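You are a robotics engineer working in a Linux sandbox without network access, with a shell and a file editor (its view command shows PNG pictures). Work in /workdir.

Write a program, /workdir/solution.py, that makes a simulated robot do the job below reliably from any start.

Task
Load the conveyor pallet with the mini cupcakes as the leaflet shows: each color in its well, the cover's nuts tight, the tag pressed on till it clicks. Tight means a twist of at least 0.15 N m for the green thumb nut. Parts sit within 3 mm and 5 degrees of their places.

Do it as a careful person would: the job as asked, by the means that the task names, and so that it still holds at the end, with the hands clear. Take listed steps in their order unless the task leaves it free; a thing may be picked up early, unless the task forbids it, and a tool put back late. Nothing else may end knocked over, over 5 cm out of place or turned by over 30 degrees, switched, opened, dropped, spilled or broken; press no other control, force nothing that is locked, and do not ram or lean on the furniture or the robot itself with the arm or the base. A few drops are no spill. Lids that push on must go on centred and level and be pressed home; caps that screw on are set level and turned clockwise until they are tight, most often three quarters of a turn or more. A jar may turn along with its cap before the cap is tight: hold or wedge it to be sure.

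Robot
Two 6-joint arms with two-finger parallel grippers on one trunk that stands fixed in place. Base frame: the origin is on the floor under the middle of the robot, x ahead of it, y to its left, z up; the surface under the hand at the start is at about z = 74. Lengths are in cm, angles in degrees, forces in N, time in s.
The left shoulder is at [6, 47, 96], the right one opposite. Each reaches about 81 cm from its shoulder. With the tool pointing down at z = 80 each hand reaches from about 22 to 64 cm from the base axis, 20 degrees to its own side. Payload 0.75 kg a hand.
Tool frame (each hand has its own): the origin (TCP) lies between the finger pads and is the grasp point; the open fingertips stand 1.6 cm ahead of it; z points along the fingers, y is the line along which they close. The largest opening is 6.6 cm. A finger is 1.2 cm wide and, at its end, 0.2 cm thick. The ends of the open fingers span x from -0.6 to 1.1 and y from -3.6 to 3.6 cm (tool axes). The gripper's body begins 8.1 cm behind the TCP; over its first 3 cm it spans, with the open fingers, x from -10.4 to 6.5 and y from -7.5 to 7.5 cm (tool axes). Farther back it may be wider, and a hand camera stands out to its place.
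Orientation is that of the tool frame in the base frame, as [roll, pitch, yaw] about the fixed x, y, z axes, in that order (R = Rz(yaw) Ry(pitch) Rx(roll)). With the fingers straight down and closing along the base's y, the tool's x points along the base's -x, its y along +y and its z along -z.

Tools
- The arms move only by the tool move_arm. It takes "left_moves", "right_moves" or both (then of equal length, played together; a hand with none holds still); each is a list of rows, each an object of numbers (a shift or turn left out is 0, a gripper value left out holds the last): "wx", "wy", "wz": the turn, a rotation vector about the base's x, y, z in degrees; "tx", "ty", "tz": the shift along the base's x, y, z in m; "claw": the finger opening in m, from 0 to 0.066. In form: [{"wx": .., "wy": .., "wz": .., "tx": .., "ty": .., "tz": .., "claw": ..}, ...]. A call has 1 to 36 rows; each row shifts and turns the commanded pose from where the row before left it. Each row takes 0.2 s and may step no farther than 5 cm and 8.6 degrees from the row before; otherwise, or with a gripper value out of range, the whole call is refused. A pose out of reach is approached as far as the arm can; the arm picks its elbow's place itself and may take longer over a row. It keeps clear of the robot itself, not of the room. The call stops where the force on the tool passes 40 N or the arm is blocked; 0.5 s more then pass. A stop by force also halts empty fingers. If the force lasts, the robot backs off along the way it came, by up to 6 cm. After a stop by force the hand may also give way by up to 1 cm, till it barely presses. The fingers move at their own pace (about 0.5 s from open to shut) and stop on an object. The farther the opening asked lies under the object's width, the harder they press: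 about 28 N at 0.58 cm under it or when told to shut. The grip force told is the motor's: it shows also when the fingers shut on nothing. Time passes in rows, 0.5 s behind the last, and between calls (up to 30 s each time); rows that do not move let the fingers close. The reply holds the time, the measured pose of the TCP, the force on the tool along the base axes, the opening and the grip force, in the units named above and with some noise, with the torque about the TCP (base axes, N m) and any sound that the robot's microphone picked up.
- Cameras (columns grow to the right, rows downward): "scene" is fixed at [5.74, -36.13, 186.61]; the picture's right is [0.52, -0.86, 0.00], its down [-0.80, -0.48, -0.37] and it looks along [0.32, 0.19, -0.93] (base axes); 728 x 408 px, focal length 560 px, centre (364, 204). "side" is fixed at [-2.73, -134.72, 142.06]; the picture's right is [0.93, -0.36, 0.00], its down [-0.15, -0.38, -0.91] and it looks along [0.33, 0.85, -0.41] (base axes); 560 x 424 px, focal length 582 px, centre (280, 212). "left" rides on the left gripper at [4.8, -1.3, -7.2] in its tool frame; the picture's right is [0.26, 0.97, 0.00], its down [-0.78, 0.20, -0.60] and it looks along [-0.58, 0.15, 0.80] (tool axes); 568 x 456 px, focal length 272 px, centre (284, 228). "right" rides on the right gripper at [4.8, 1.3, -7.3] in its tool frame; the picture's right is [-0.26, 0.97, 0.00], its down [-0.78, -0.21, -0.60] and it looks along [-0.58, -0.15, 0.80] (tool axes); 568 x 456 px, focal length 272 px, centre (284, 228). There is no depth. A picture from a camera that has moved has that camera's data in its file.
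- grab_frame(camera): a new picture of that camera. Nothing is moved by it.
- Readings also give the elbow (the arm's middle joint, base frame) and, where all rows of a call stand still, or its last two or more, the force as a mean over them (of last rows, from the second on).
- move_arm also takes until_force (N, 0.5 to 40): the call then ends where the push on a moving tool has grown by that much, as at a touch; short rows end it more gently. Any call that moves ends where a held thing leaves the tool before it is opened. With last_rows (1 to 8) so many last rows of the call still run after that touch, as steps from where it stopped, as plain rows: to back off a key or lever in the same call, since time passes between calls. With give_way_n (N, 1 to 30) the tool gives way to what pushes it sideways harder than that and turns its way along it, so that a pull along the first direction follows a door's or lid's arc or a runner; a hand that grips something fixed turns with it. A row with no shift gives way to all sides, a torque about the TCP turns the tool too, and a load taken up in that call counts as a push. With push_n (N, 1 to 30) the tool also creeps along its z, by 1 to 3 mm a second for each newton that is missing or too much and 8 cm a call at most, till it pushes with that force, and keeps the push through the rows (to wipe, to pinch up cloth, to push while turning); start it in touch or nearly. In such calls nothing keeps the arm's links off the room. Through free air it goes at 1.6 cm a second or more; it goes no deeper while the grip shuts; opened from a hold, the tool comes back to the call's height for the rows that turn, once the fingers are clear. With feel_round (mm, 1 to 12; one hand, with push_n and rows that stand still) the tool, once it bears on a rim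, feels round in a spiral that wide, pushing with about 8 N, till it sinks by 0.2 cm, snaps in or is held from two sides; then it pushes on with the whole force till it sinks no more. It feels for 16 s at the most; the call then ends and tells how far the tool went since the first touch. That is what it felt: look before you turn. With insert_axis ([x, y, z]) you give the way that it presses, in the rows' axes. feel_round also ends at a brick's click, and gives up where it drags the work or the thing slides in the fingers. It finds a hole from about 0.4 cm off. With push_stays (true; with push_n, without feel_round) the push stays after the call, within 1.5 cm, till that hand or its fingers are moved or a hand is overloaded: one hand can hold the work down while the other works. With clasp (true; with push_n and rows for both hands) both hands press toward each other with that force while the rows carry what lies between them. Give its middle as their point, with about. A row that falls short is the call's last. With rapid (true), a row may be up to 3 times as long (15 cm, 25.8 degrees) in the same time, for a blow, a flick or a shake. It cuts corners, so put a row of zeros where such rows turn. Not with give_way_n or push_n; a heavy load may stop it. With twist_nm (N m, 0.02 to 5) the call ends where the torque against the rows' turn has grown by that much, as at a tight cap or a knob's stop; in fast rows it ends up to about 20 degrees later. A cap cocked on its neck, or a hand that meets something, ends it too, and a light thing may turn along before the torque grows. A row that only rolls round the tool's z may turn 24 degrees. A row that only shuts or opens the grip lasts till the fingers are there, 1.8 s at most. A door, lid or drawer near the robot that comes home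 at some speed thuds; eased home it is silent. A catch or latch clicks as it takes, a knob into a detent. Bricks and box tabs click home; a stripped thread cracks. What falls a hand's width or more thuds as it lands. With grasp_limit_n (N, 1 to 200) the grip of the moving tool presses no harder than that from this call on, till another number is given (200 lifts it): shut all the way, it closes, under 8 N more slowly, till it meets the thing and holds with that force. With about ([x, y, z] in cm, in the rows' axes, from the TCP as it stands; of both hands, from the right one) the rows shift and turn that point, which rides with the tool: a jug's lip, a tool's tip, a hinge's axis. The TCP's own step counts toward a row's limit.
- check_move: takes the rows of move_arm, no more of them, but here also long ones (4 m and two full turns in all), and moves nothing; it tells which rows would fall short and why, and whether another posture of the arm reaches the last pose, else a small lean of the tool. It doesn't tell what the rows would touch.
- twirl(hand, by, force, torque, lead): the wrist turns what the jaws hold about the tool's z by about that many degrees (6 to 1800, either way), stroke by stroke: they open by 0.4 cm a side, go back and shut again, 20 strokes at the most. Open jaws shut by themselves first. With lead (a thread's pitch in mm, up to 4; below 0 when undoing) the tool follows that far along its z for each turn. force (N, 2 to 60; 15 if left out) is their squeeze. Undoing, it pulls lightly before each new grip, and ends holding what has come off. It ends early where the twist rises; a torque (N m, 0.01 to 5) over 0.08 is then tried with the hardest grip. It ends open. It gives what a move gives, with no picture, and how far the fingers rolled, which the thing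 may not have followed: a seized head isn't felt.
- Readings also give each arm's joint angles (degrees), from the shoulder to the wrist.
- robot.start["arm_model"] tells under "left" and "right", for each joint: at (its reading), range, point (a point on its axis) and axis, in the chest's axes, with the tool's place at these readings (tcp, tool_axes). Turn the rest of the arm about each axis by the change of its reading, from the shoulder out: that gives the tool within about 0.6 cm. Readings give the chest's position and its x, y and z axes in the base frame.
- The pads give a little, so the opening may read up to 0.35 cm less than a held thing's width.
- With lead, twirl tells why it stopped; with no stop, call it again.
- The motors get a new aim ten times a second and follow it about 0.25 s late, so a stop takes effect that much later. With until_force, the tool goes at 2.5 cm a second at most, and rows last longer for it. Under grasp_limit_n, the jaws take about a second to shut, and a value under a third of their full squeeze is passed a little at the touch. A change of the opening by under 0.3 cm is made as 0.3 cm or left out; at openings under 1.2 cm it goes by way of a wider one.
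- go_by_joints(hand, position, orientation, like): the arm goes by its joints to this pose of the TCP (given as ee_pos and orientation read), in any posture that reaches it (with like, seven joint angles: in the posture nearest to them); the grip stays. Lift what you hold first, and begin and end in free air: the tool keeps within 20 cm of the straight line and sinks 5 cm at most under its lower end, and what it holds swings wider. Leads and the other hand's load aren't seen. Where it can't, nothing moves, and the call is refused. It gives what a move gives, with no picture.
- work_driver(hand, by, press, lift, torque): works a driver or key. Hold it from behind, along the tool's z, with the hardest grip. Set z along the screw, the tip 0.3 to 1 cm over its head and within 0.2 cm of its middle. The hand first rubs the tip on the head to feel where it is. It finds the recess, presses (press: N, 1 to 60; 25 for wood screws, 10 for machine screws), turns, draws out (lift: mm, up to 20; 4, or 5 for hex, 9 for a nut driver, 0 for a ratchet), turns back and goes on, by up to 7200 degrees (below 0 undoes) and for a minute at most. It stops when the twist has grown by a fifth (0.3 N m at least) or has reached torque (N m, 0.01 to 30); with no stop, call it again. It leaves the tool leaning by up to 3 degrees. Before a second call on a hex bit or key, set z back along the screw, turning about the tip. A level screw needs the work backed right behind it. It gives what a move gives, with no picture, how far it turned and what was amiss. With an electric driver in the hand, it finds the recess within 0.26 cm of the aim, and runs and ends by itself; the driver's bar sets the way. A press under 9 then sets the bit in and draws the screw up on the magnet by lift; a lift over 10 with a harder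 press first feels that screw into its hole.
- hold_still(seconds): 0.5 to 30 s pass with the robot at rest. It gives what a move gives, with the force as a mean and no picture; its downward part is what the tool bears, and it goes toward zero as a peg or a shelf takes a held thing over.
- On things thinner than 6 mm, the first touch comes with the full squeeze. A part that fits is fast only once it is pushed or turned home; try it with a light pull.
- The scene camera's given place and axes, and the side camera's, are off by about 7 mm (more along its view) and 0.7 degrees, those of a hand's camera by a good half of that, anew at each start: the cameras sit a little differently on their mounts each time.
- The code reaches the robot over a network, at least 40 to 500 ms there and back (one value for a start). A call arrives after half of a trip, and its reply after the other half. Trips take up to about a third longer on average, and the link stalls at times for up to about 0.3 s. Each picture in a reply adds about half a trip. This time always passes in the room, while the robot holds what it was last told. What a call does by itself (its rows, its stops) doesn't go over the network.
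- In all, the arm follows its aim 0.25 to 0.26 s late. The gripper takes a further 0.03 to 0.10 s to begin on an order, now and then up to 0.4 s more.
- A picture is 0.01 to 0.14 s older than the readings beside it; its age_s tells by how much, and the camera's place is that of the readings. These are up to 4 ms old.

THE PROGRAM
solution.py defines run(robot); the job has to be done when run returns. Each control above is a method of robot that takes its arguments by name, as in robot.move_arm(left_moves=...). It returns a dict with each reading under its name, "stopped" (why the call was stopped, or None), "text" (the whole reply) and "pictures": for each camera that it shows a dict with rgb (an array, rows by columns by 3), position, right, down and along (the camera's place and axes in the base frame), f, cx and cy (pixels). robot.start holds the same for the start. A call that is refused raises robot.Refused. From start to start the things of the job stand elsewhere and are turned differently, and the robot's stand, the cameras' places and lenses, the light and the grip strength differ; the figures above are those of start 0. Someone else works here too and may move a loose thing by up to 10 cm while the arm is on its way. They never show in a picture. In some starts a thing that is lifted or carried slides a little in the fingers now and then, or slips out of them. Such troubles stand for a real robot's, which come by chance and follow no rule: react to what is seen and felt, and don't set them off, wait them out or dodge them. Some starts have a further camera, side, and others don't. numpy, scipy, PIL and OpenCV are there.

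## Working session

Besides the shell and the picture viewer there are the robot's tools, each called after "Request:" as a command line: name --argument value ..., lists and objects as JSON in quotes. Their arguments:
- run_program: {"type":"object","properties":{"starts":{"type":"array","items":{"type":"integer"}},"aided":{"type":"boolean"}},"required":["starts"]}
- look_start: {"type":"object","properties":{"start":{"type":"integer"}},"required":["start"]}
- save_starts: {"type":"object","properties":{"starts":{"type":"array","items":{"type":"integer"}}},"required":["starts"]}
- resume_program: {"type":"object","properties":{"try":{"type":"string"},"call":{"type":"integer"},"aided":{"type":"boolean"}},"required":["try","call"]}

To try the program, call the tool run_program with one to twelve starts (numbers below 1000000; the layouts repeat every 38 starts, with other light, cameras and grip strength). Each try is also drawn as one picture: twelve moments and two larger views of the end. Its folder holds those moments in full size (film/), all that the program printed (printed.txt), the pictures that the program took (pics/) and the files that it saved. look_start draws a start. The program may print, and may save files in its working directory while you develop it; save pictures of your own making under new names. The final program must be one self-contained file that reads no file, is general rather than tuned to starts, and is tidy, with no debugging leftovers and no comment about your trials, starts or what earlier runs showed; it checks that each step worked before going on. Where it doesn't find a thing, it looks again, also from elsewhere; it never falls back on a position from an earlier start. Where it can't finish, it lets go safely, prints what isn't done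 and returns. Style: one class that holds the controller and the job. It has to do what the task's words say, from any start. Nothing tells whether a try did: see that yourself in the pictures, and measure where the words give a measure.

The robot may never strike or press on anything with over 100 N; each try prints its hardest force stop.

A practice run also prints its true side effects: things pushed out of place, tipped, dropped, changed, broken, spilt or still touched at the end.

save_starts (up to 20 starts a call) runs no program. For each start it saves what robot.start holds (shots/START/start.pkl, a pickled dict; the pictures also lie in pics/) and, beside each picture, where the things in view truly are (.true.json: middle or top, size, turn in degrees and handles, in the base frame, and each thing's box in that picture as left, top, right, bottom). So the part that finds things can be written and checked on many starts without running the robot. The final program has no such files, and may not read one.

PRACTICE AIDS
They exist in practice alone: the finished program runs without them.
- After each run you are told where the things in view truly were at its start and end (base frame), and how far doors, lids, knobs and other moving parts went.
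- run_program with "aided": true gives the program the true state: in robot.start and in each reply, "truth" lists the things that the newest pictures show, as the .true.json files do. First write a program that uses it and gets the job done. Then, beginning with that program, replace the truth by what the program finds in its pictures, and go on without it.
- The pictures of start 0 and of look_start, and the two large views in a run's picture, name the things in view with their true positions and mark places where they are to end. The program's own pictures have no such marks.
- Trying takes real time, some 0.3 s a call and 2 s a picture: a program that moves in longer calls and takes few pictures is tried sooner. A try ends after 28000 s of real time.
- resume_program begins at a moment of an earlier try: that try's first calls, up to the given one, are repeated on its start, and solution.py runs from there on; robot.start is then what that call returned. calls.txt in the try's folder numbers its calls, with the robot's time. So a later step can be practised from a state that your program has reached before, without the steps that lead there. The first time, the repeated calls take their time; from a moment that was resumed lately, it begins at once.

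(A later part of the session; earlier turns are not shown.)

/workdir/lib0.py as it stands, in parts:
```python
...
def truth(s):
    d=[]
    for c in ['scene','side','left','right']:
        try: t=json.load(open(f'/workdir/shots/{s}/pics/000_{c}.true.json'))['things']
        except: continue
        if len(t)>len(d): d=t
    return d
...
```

View /workdir/v/a.png

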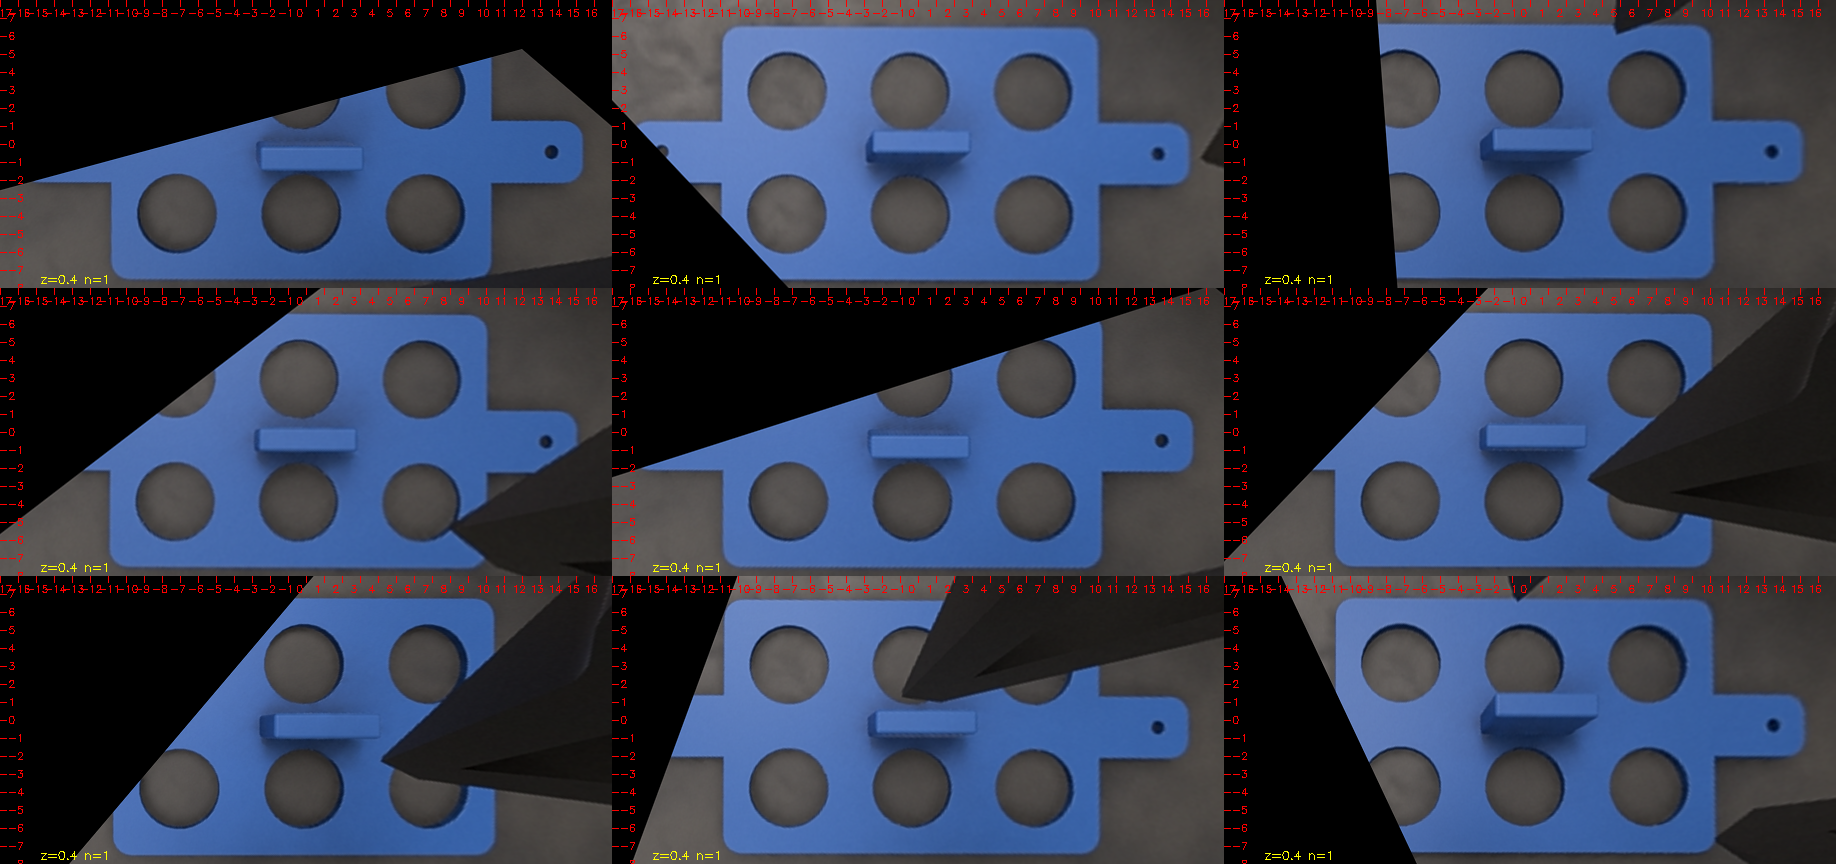

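View /workdir/v/b.png

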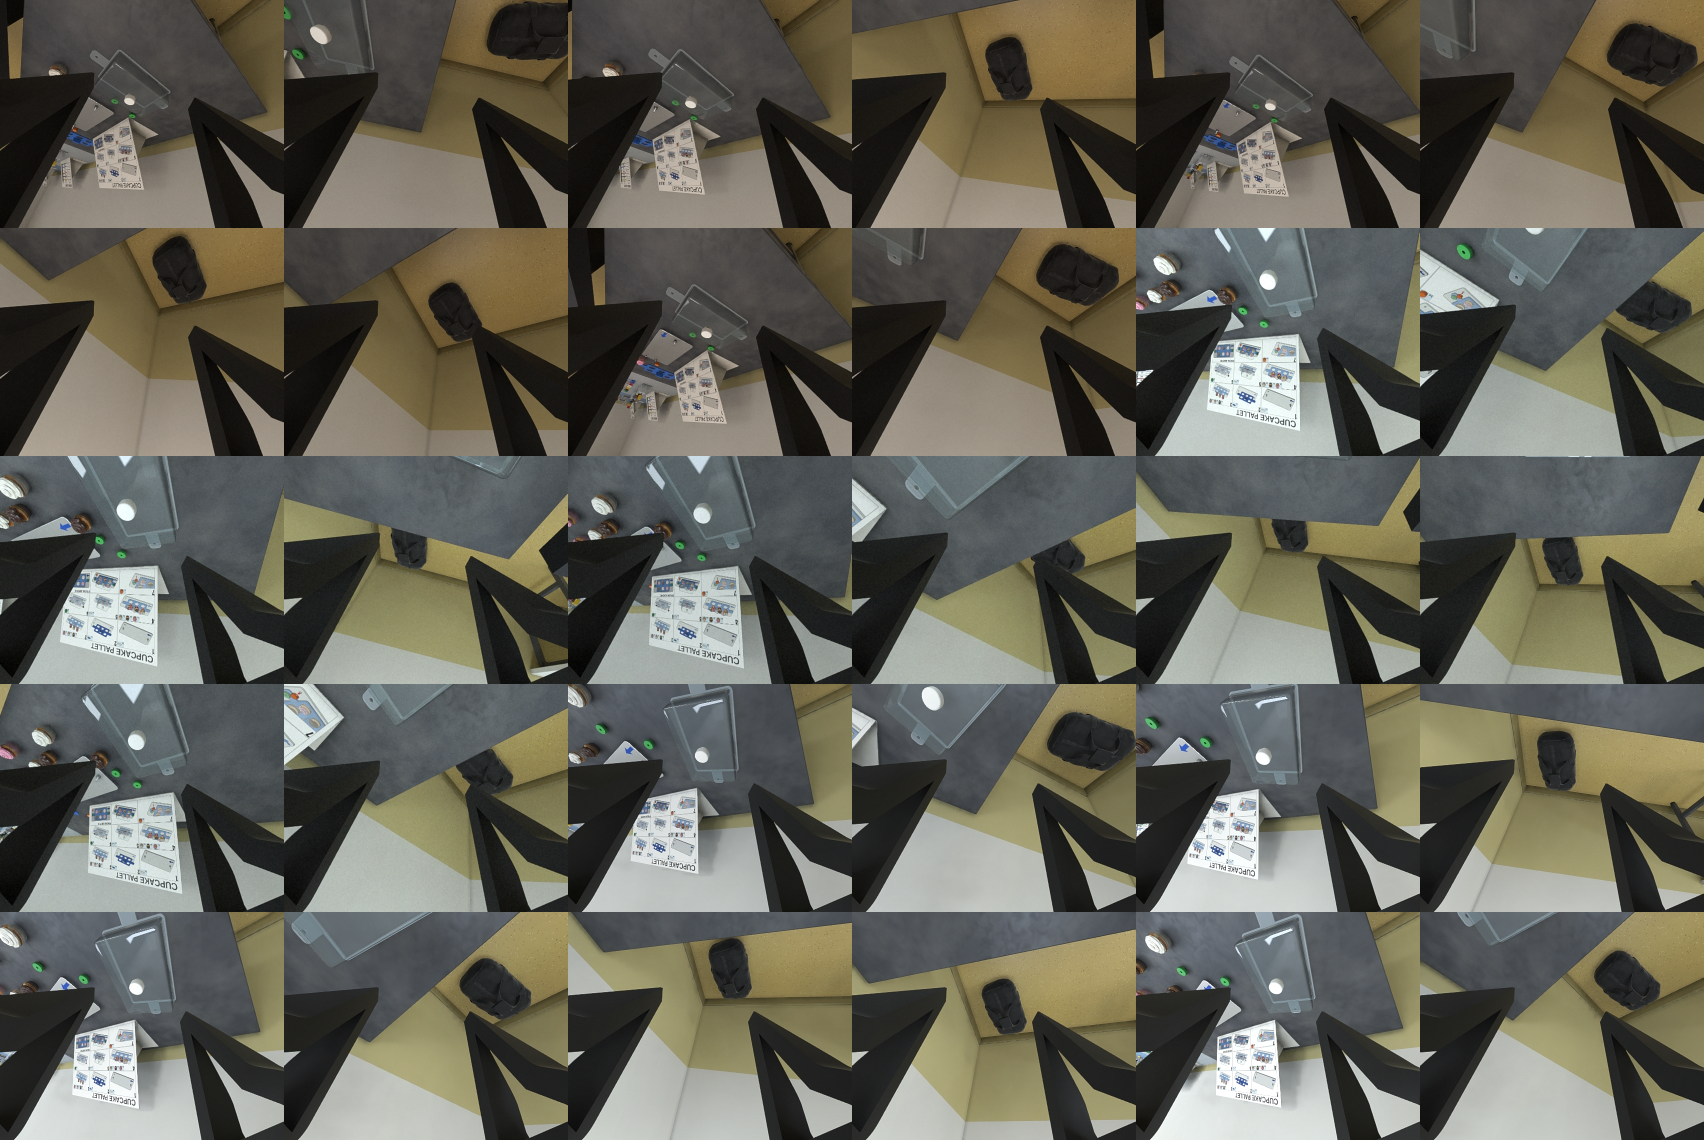

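```bash
cd /workdir && ls && cat exp_head.py && cat kin.py && cat an.py
```

```text
a1.py
a10.py
a2.py
a3.py
a4.py
a5.py
a6.py
a7.py
a8.py
a9.py
an.py
exp_head.py
fits.pkl
kin.py
lib0.py
mont.py
oviews.pkl
pics
runs
shots
solution.py
start0
v
views.pkl
zoom.py
import numpy as np, pickle
from scipy.spatial.transform import Rotation as Ro
DOWN=np.diag([-1.,1,-1])
def Rz(a): return Ro.from_euler('z',a,degrees=True).as_matrix()
def Ry(a): return Ro.from_euler('y',a,degrees=True).as_matrix()
def Rx(a): return Ro.from_euler('x',a,degrees=True).as_matrix()
class X:
    def __init__(s,robot):
        s.robot=robot; s.last=robot.start; s.log=[]; s.moves=[]; s.tag=''
        s.T={t['name']:t for t in robot.start['truth']}
        s.cmd={h:[np.array(robot.start[h+'_ee_pos']),Ro.from_euler('xyz',robot.start[h+'_orientation'],degrees=True).as_matrix()] for h in('left','right')}
    def path(s,h,pts,claw=None,still=0,**kw):
        rows=[]
        for p,R in pts:
            p0,R0=s.cmd[h]; d=(np.array(p)-p0)/100; w=Ro.from_matrix(R@R0.T).as_rotvec(degrees=True)
            rows.append(dict(tx=d[0],ty=d[1],tz=d[2],wx=w[0],wy=w[1],wz=w[2])); s.cmd[h]=[np.array(p,float),R]
        rows+=[dict(tx=0.0)]*still
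        if claw is not None: rows[0]=dict(rows[0],claw=claw)
        return s.rec(h,s.robot.move_arm(**{h+'_moves':rows},**kw))
    def rec(s,h,r):
        s.last=r; s.moves.append((h,s.tag,s.cmd[h],{k:v for k,v in r.items() if k not in('pictures',)})); return r
    def go(s,h,p,R,claw=None,still=0,step=3,**kw):
        p0,R0=s.cmd[h]; d=np.array(p)-p0; w=Ro.from_matrix(R@R0.T).as_rotvec(degrees=True)
        n=int(max(1,np.ceil(np.linalg.norm(d)/step),np.ceil(np.linalg.norm(w)/8)))
        return s.path(h,[(p0+d*k/n,Ro.from_rotvec(w*k/n,degrees=True).as_matrix()@R0) for k in range(1,n+1)],claw,still,**kw)
    def hold(s,h,t): return s.rec(h,s.robot.hold_still(seconds=t))
    def pic(s,c):
        r=s.robot.grab_frame(camera=c); s.log.append((c,s.tag,r['pictures'][c],len(s.moves)-1,r.get('truth'))); return r
    def save(s): pickle.dump((s.log,s.moves,dict(s.robot.start)),open('log.pkl','wb'))
from an import *
JI=[0,1,3,4,5,6]
class Arm:
    def __init__(s,st,h):
        m=st['arm_model'][h]; s.h=h
        s.at=np.radians(m['at'])[JI]; s.pt=np.array(m['point'])[JI]+[0,0,96]; s.ax=np.array(m['axis'])[JI]; s.ax/=np.linalg.norm(s.ax,axis=1)[:,None]
        s.sg=1 if h=='right' else -1
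    def frames(s,q):
        sg=s.sg
        R=rv([0,0,sg*q[0]]); p=np.array([6,-47.*sg,96]); ax=[np.array([0,0,sg*1.])]; pt=[p]
        ax.append(R[:,1]);pt.append(p); R=R@rv([0,q[1],0]); p=p+R@[6,0,30]
        ax.append(R[:,1]);pt.append(p); R=R@rv([0,q[2],0])
        ax.append(sg*R[:,2]);pt.append(p); R=R@rv([0,0,sg*q[3]]); p=p+R@[0,0,30]
        ax.append(R[:,1]);pt.append(p); R=R@rv([0,q[4],0])
        ax.append(sg*R[:,2]);pt.append(p); R=R@rv([0,0,sg*q[5]]); p=p+R@[0,0,20]
        return T(R,p),np.array(ax),np.array(pt)
    def fk(s,q): return s.frames(q)[0]
    def jac(s,q):
        M,ax,pt=s.frames(q); return M,np.vstack([np.cross(ax,M[:3,3]-pt).T,ax.T]),pt
    def refine(s,r):
        h=s.h; q0=np.radians(r[h+'_joint angles'])[JI]; q=q0.copy(); Mr=toolpose(r,h)
        for it in range(2):
            M,J,pt=s.jac(q); _,ax,_=s.frames(q)
            Je=np.cross(ax,pt[2]-pt).T*[1,1,0,0,0,0]
            A=np.vstack([J[:3]/.01,J[3:]/.0005,Je/.01,np.eye(6)/.0005])
            b=np.r_[(Mr[:3,3]-M[:3,3])/.01,logR(Mr[:3,:3]@M[:3,:3].T)/.0005,(r[h+'_elbow']-pt[2])/.01,(q0-q)/.0005]
            dq=np.linalg.lstsq(A,b,rcond=None)[0]; q=q+dq
        s.res=b-A@dq
        return q
    def ik(s,M,q):
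        q=q.copy()
        for it in range(30):
            F,J,_=s.jac(q); e=np.r_[M[:3,3]-F[:3,3],logR(M[:3,:3]@F[:3,:3].T)]
            q+=np.clip(np.linalg.solve(J,e),-.2,.2)
            if np.abs(e).max()<1e-6: break
        return q
if __name__=='__main__':
    np.set_printoptions(suppress=True,precision=2,linewidth=200)
    log,moves,st=pickle.load(open('runs/005_start0/log.pkl','rb'))
    for h,(p,R),r in moves[:21]+moves[48:49]:
        a=Arm(st,h); q=a.refine(r); M,J,_=a.jac(q)
        qc=a.ik(T(R,p),q)
        tau=J.T@np.r_[np.array(r[h+'_mean force'])/100,r[h+'_moment']]
        print(h,np.abs(a.res).max().round(1),np.degrees(qc-q),tau)
import numpy as np, cv2, pickle
from scipy.spatial.transform import Rotation as Ro
from scipy import ndimage as ndi
def rv(w): return cv2.Rodrigues(np.asarray(w,float))[0]
def logR(R): return Ro.from_matrix(R).as_rotvec()
def Rz(a): return rv([0,0,np.radians(a)])
def T(R=np.eye(3),p=(0,0,0)):
    M=np.eye(4);M[:3,:3]=R;M[:3,3]=p;return M
inv=np.linalg.inv
def ap(M,X): return np.asarray(X,float)@M[:3,:3].T+M[:3,3]
def campose(p):
    U,_,V=np.linalg.svd(np.stack([p['right'],p['down'],p['along']],1)); return T(U@V,p['position'])
def toolpose(r,h): return T(Ro.from_euler('xyz',r[h+'_orientation'],degrees=True).as_matrix(),r[h+'_ee_pos'])
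def pj(p,C): return np.stack([p['cx']-.5+p['f']*C[...,0]/C[...,2],p['cy']-.5+p['f']*C[...,1]/C[...,2]],-1)
def poly(pts,z,step=.5,closed=True,trim=.12):
    X=[];D=[]
    pts=np.array(pts,float)
    for a,b in zip(pts,np.roll(pts,-1,0)) if closed else zip(pts[:-1],pts[1:]):
        L=np.linalg.norm(b-a); n=max(1,int(L/step))
        for t in (np.arange(n)+.5)/n:
            t=(trim+t*(L-2*trim))/L if L>3*trim else t
            X.append([*(a+t*(b-a)),z]);D.append([*((b-a)/L),0])
    return np.array(X),np.array(D)
def arc(c,r,z,a0=0,a1=360,step=.4):
    n=max(3,int(abs(np.radians(a1-a0))*r/step)); a=np.radians(a0+(a1-a0)*(np.arange(n)+.5)/n); s=np.sign(a1-a0)
    return np.stack([c[0]+r*np.cos(a),c[1]+r*np.sin(a),0*a+z],1),s*np.stack([-np.sin(a),np.cos(a),0*a],1)
def cat(*ms): return tuple(np.concatenate(x) for x in zip(*ms))
def rrect(a,b,r,z,step=.6):
    ms=[]
    for k,(sx,sy) in enumerate(((1,1),(-1,1),(-1,-1),(1,-1))):
        ms.append(arc((sx*(a-r),sy*(b-r)),r,z,90*k,90*k+90,.3))
    for e in ([(a,r-b),(a,b-r)],[(a-r,b),(r-a,b)],[(-a,b-r),(-a,r-b)],[(r-a,-b),(a-r,-b)]): ms.append(poly(e,z,step,False,0))
    return cat(*ms)
def samp(img,uv): return cv2.remap(img,uv[...,0].astype(np.float32),uv[...,1].astype(np.float32),cv2.INTER_LINEAR,borderMode=cv2.BORDER_REPLICATE)
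def search(p,img,M,X,D,R,mask=None):
    C=ap(M,X); ok=C[:,2]>1; C[~ok,2]=1
    uv=pj(p,C); t=pj(p,C+.01*D@M[:3,:3].T)-uv; t/=np.linalg.norm(t,axis=1)[:,None]+1e-12
    n=np.stack([-t[:,1],t[:,0]],1)   # outward for ccw seen from above
    H,W=img.shape; ok&=(uv[:,0]>3)&(uv[:,0]<W-4)&(uv[:,1]>3)&(uv[:,1]<H-4)
    s=np.arange(-R-1,R+1.01,.5)
    P=uv[:,None]+s[None,:,None]*n[:,None]
    pr=sum(samp(img,P+k*t[:,None]) for k in(-1,0,1))/3
    g=pr[:,:-2]-pr[:,2:]
    if mask is not None: g=np.where(samp(mask,P[:,1:-1])>0,0,g); ok&=samp(mask,uv[:,None])[:,0]==0
    w=np.exp(-.5*(s[1:-1]/R)**2)
    k=np.clip(np.argmax(g*w,1),1,g.shape[1]-2); i=np.arange(len(X))
    a,b,c=g[i,k-1],g[i,k],g[i,k+1]
    d=s[1:-1][k]+.5*np.clip(.5*(a-c)/np.minimum(a-2*b+c,-1e-6),-1,1)
    return uv,n,d,b,ok
def fit(p,img,M,X,D,Rs=(25,15,8,4,3,2,2),thr=6,mask=None,prior=(3,.1)):
    M0=M
    for R in Rs:
        uv,n,d,b,ok=search(p,img,M,X,D,R,mask); ok&=b>thr
        tgt=(uv+d[:,None]*n)[ok]; nn=n[ok]; Xo=X[ok]
        for it in range(4):
            C=ap(M,Xo); r=((tgt-pj(p,C))*nn).sum(1)
            g=p['f']*np.stack([nn[:,0],nn[:,1],-(nn[:,0]*C[:,0]+nn[:,1]*C[:,1])/C[:,2]],1)/C[:,2:]
            J=np.hstack([g,np.cross(C,g)])
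            sc=max(.35,R/5/(1+it*.5)); w=1/(1+(r/sc)**2)/sc**2
            E=M@inv(M0); e=np.r_[E[:3,3],logR(E[:3,:3])]; L=np.diag([prior[0]**-2]*3+[prior[1]**-2]*3)
            dx=np.linalg.solve(J.T@(w[:,None]*J)+L,J.T@(w*r)-L@e)
            M=T(rv(dx[3:]),dx[:3])@M
    return M,dict(r=r,tgt=tgt,n=nn,X=Xo,idx=np.where(ok)[0],H=J.T@(w[:,None]*J))
def draw(p,M,X,im=None,S=1,col=(255,0,0)):
    if im is None: im=cv2.resize(p['rgb'],None,fx=S,fy=S,interpolation=cv2.INTER_CUBIC)
    C=ap(M,X)
    for u in (pj(p,C[C[:,2]>1])+.5)*S-.5:
        if np.abs(u).max()<1e4: cv2.circle(im,tuple(int(round(x*4)) for x in u),4,col,-1,shift=2)
    return im
def rectify(p,M,z,x0,x1,y0,y1,res):
    u,v=np.meshgrid(x0+(np.arange(int((x1-x0)*res))+.5)/res,y1-(np.arange(int((y1-y0)*res))+.5)/res)
    q=pj(p,ap(M,np.stack([u,v,0*u+z],-1))).astype(np.float32)
    return cv2.remap(p['rgb'],q[...,0],q[...,1],cv2.INTER_CUBIC)
def grid(ims,cols,out):
    h=max(i.shape[0] for i in ims);w=max(i.shape[1] for i in ims)
    W=np.zeros((h*((len(ims)+cols-1)//cols),w*cols,3),np.uint8)
    for k,i in enumerate(ims): W[k//cols*h:k//cols*h+i.shape[0],k%cols*w:k%cols*w+i.shape[1]]=i
    cv2.imwrite(out,W[...,::-1])
def fingermask(h):
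    m=np.zeros((456,568),np.uint8)
    P=[np.array([(0,295),(200,185),(230,200),(180,456),(0,456)]),np.array([(360,135),(568,150),(568,456),(500,456),(360,185)])]
    for q in P:
        if h=='left': q=np.stack([568-q[:,0],q[:,1]],1)
        cv2.fillPoly(m,[q],255)
    return m
```

View /workdir/start0/pics/000_scene.png

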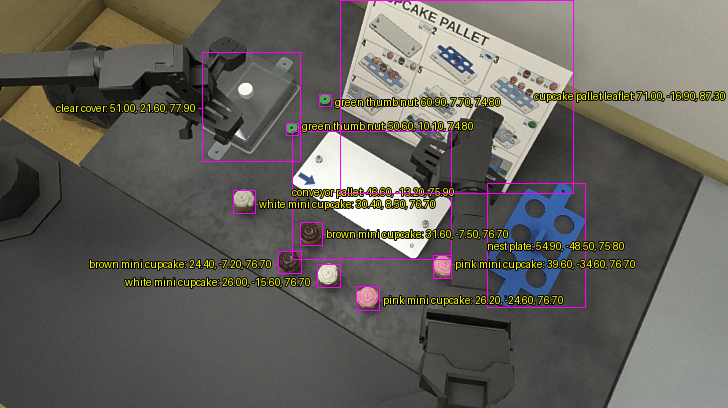

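```bash
cd /workdir && cat lib0.py && cat a3.py && cat a9.py && python3 -c "
from lib0 import *
import json
t=truth(0)
print(t)
"; ls v | head -80
```

```text
import numpy as np, json, pickle, cv2
def load(s): return pickle.load(open(f'/workdir/shots/{s}/start.pkl','rb'))
def truth(s):
    d=[]
    for c in ['scene','side','left','right']:
        try: t=json.load(open(f'/workdir/shots/{s}/pics/000_{c}.true.json'))['things']
        except: continue
        if len(t)>len(d): d=t
    return d
def proj(p,P):
    P=np.asarray(P,float)-p['position']
    z=P@p['along']
    return np.stack([p['cx']+p['f']*(P@p['right'])/z,p['cy']+p['f']*(P@p['down'])/z],-1)
def rect(p,o,ex,ey,w,h,res):
    u,v=np.meshgrid((np.arange(int(w*res))+.5)/res,(np.arange(int(h*res))+.5)/res)
    P=np.asarray(o)+u[...,None]*np.asarray(ex)+v[...,None]*np.asarray(ey)
    q=proj(p,P).astype(np.float32)
    return cv2.remap(p['rgb'],q[...,0]-.5,q[...,1]-.5,cv2.INTER_CUBIC)
from kin import *
from scipy.optimize import least_squares
import sys
np.set_printoptions(suppress=True,precision=2,linewidth=200)
fits=pickle.load(open('fits.pkl','rb'))
def mount(h):
    sg=1 if h=='right' else -1
    U,_,V=np.linalg.svd(np.array([[-sg*.256,.967,0],[-.775,-sg*.206,-.597],[-.577,-sg*.153,.802]]).T)
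    return T(U@V,[4.88,sg*1.28,-7.22])
def grav(a,q):
    M,ax,pt=a.frames(q)
    cs=[(pt[1]+pt[2])/2,(pt[2]+pt[4])/2,pt[4]+(M[:3,3]-pt[4])*.45]; ms=[.9,.9,1.0]; first=[1,3,5]
    tau=np.zeros(6)
    for c,m,f in zip(cs,ms,first):
        for j in range(f+1): tau[j]+=ax[j]@np.cross((c-pt[j])/100,[0,0,-9.81*m])
    return tau
def prep(s,h):
    log,moves,st=pickle.load(open(f'runs/005_start{s}/log.pkl','rb'))
    t=[x for x in st['truth'] if x['name']=='conveyor pallet'][0]
    a=Arm(st,h); data=[]
    for c,p,r,M,info in fits[s]:
        if c!=h or (np.abs(info['r'])<.7).mean()<.93 or len(info['r'])<50: continue
        Tr=campose(p)@inv(mount(h)); q=a.ik(Tr,np.radians(r[h+'_joint angles'])[JI])
        if abs(q[2]-np.radians(r[h+'_joint angles'][3]))>.02: q=np.radians(r[h+'_joint angles'])[JI]
        F,J,_=a.jac(q); f=np.r_[np.array(r[h+'_ft_force'])/100,r[h+'_moment']]
        data.append((q,Tr,p,info,grav(a,q),J.T@f,M))
    return a,data,T(Rz(t['yaw']),[*t['centre'][:2],75.0])
def model(a,x,d,mode):
    q,Tr,p,info,g,tau,M=d
    dq=np.radians(x[:6]+(x[12:18]*g if 's' in mode else 0)+(x[18:24]*tau if 'f' in mode else 0)+(x[24:30]*np.tanh(g/.2) if 'b' in mode else 0))
    return a.fk(q+dq)@inv(a.fk(q))@Tr
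def solve(s,h,mode,verbose=False):
    a,data,P0=prep(s,h)
    sig=np.r_[[3]*6,[.5]*3,[.5]*3,[1]*6,[1]*6,[1]*6,.05,.05,.1,.3]
    def cams(x):
        P=T(Rz(x[33]),x[30:33]); P=T(P[:3,:3]@P0[:3,:3],P0[:3,3]+x[30:33])
        return [inv(model(a,x,d,mode)@mount(h)@T(rv(np.radians(x[9:12])),x[6:9]))@P for d in data]
    def res(x):
        out=[x/sig]
        for d,M in zip(data,cams(x)):
            i=d[3]; out.append(((i['tgt']-pj(d[2],ap(M,i['X'])))*i['n']).sum(1)[::3]/1.5)
        return np.concatenate(out)
    o=least_squares(res,np.zeros(34)); x=o.x
    print(s,h,mode,len(data),'rms px %.2f'%(np.std(o.fun[34:])*1.5),'off',x[:6],'mount',x[6:12],'sag',x[12:18],'fr',x[18:24],'bl',x[24:30] if 'b' in mode else '')
    if verbose:
        for d,M in zip(data,cams(x)):
            E=d[6]@inv(M); print('    ',np.degrees(d[0]).round(0),E[:3,3],np.degrees(logR(E[:3,:3])),len(d[3]['r']))
    return x
if __name__=='__main__':
  for s in (0,4,11):
    for h in('left','right'):
        for mode in ('','s','sf'): solve(s,h,mode)
from an import *
views=pickle.load(open('views.pkl','rb'))
def stack(views,z,x0,x1,y0,y1,res,maxd=30,grad=False):
    acc=[];
    for p,M,h in views:
        c=ap(M,[[(x0+x1)/2,(y0+y1)/2,z]]); u=pj(p,c)[0]
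        if c[0,2]<1 or np.linalg.norm(c)>maxd or not(15<u[0]<553 and 15<u[1]<440) or fingermask(h)[int(u[1]),int(u[0])]: continue
        im=rectify(p,M,z,x0,x1,y0,y1,res).astype(np.float32)
        if grad:
            g=im.mean(2); g=np.hypot(ndi.gaussian_filter(g,2,order=(0,1)),ndi.gaussian_filter(g,2,order=(1,0))); im=np.repeat((g/np.percentile(g,98)).clip(0,1)[...,None]*400,3,2)
        acc.append(im)
    im=np.mean(acc,0).clip(0,255).astype(np.uint8).copy()
    st=.5 if x1-x0<6 else 1
    for x in np.arange(np.ceil(x0/st)*st,x1,st): X=int((x-x0)*res); cv2.line(im,(X,0),(X,6),(255,0,0)); cv2.putText(im,'%g'%x,(X-10,16),0,.33,(255,0,0))
    for y in np.arange(np.ceil(y0/st)*st,y1,st): Y=int((y1-y)*res); cv2.line(im,(0,Y),(6,Y),(255,0,0)); cv2.putText(im,'%g'%y,(8,Y+3),0,.33,(255,0,0))
    cv2.putText(im,'z=%g n=%d'%(z,len(acc)),(40,im.shape[0]-5),0,.4,(255,255,0))
    return im
if __name__=='__main__':
    ims=[stack(views,z,12,15,-1.5,1.5,80,35,True) for z in (0,.6,.8,1.0,2.8,3.0,3.2)]
    ims+=[stack(views,z,-15,-12,-1.5,1.5,80,35,True) for z in (0,.6,.8,1.0,2.8,3.0,3.2)]
    ims+=[stack(views,z,12,15,-6.5,-3.5,80,35,True) for z in (0,.4,.6,.8,1.0,1.2,1.4)]
    grid(ims,7,'v/a.png')
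    grid([stack(views,0,-17,-8,-8.5,-1.5,80,40)],1,'v/b.png')
[{'name': 'conveyor pallet', 'centre': [46.6, -13.2, 75.9], 'size': [32.0, 15.6, 3.8], 'yaw': -92.0, 'tilt': 0, 'foot_top_z': [74.0, 77.8], 'box': [292, 131, 451, 259]}, {'name': 'nest plate', 'centre': [54.9, -48.5, 75.8], 'size': [30.8, 14.0, 3.6], 'yaw': -1.0, 'tilt': 0, 'foot_top_z': [74.0, 77.6], 'box': [487, 183, 585, 307]}, {'name': 'pink mini cupcake', 'centre': [26.2, -24.6, 76.7], 'size': [4.5, 4.5, 5.5], 'yaw': 78.0, 'tilt': 0, 'foot_top_z': [74.0, 79.5], 'box': [356, 286, 379, 310]}, {'name': 'white mini cupcake', 'centre': [30.4, 8.5, 76.7], 'size': [4.5, 4.5, 5.5], 'yaw': -110.0, 'tilt': 0, 'foot_top_z': [74.0, 79.5], 'box': [233, 190, 255, 213]}, {'name': 'brown mini cupcake', 'centre': [31.6, -7.5, 76.7], 'size': [4.5, 4.5, 5.5], 'yaw': 3.0, 'tilt': 0, 'foot_top_z': [74.0, 79.5], 'box': [300, 222, 322, 245]}, {'name': 'white mini cupcake', 'centre': [26.0, -15.6, 76.7], 'size': [4.5, 4.5, 5.5], 'yaw': -24.0, 'tilt': 0, 'foot_top_z': [74.0, 79.5], 'box': [317, 264, 340, 287]}, {'name': 'brown mini cupcake', 'centre': [24.4, -7.2, 76.7], 'size': [4.5, 4.5, 5.5], 'yaw': 57.0, 'tilt': 0, 'foot_top_z': [74.0, 79.5], 'box': [278, 251, 301, 273]}, {'name': 'pink mini cupcake', 'centre': [39.6, -34.6, 76.7], 'size': [4.5, 4.5, 5.5], 'yaw': 11.0, 'tilt': 0, 'foot_top_z': [74.0, 79.5], 'box': [433, 255, 451, 278]}, {'name': 'clear cover', 'centre': [51.0, 21.6, 77.9], 'size': [30.8, 14.0, 7.9], 'yaw': -180.0, 'tilt': 0, 'foot_top_z': [74.0, 81.9], 'box': [202, 52, 300, 161]}, {'name': 'green thumb nut', 'centre': [50.6, 10.1, 74.8], 'size': [2.8, 2.6, 1.6], 'yaw': -112.0, 'tilt': 0, 'foot_top_z': [74.0, 75.6], 'box': [286, 123, 298, 135]}, {'name': 'green thumb nut', 'centre': [60.9, 7.7, 74.8], 'size':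 [2.8, 2.6, 1.6], 'yaw': 64.0, 'tilt': 0, 'foot_top_z': [74.0, 75.6], 'box': [319, 94, 331, 106]}, {'name': 'orange tag', 'centre': [48.7, -33.9, 74.9], 'size': [2.4, 2.4, 1.8], 'yaw': 44.0, 'tilt': 0, 'foot_top_z': [74.0, 75.8]}, {'name': 'cupcake pallet leaflet', 'centre': [71.0, -16.9, 87.3], 'size': [42.0, 19.3, 26.5], 'yaw': -89.0, 'tilt': 0, 'foot_top_z': [74.0, 100.5], 'box': [340, 0, 573, 193]}]
a.png
b.png
fit0.png
fit11.png
fit4.png
leaf2.png
leafs.png
maps.png
rest.png
sc0.png
sc12.png
sc18.png
sc24.png
sc30.png
sc36.png
sc6.png
z.png
```

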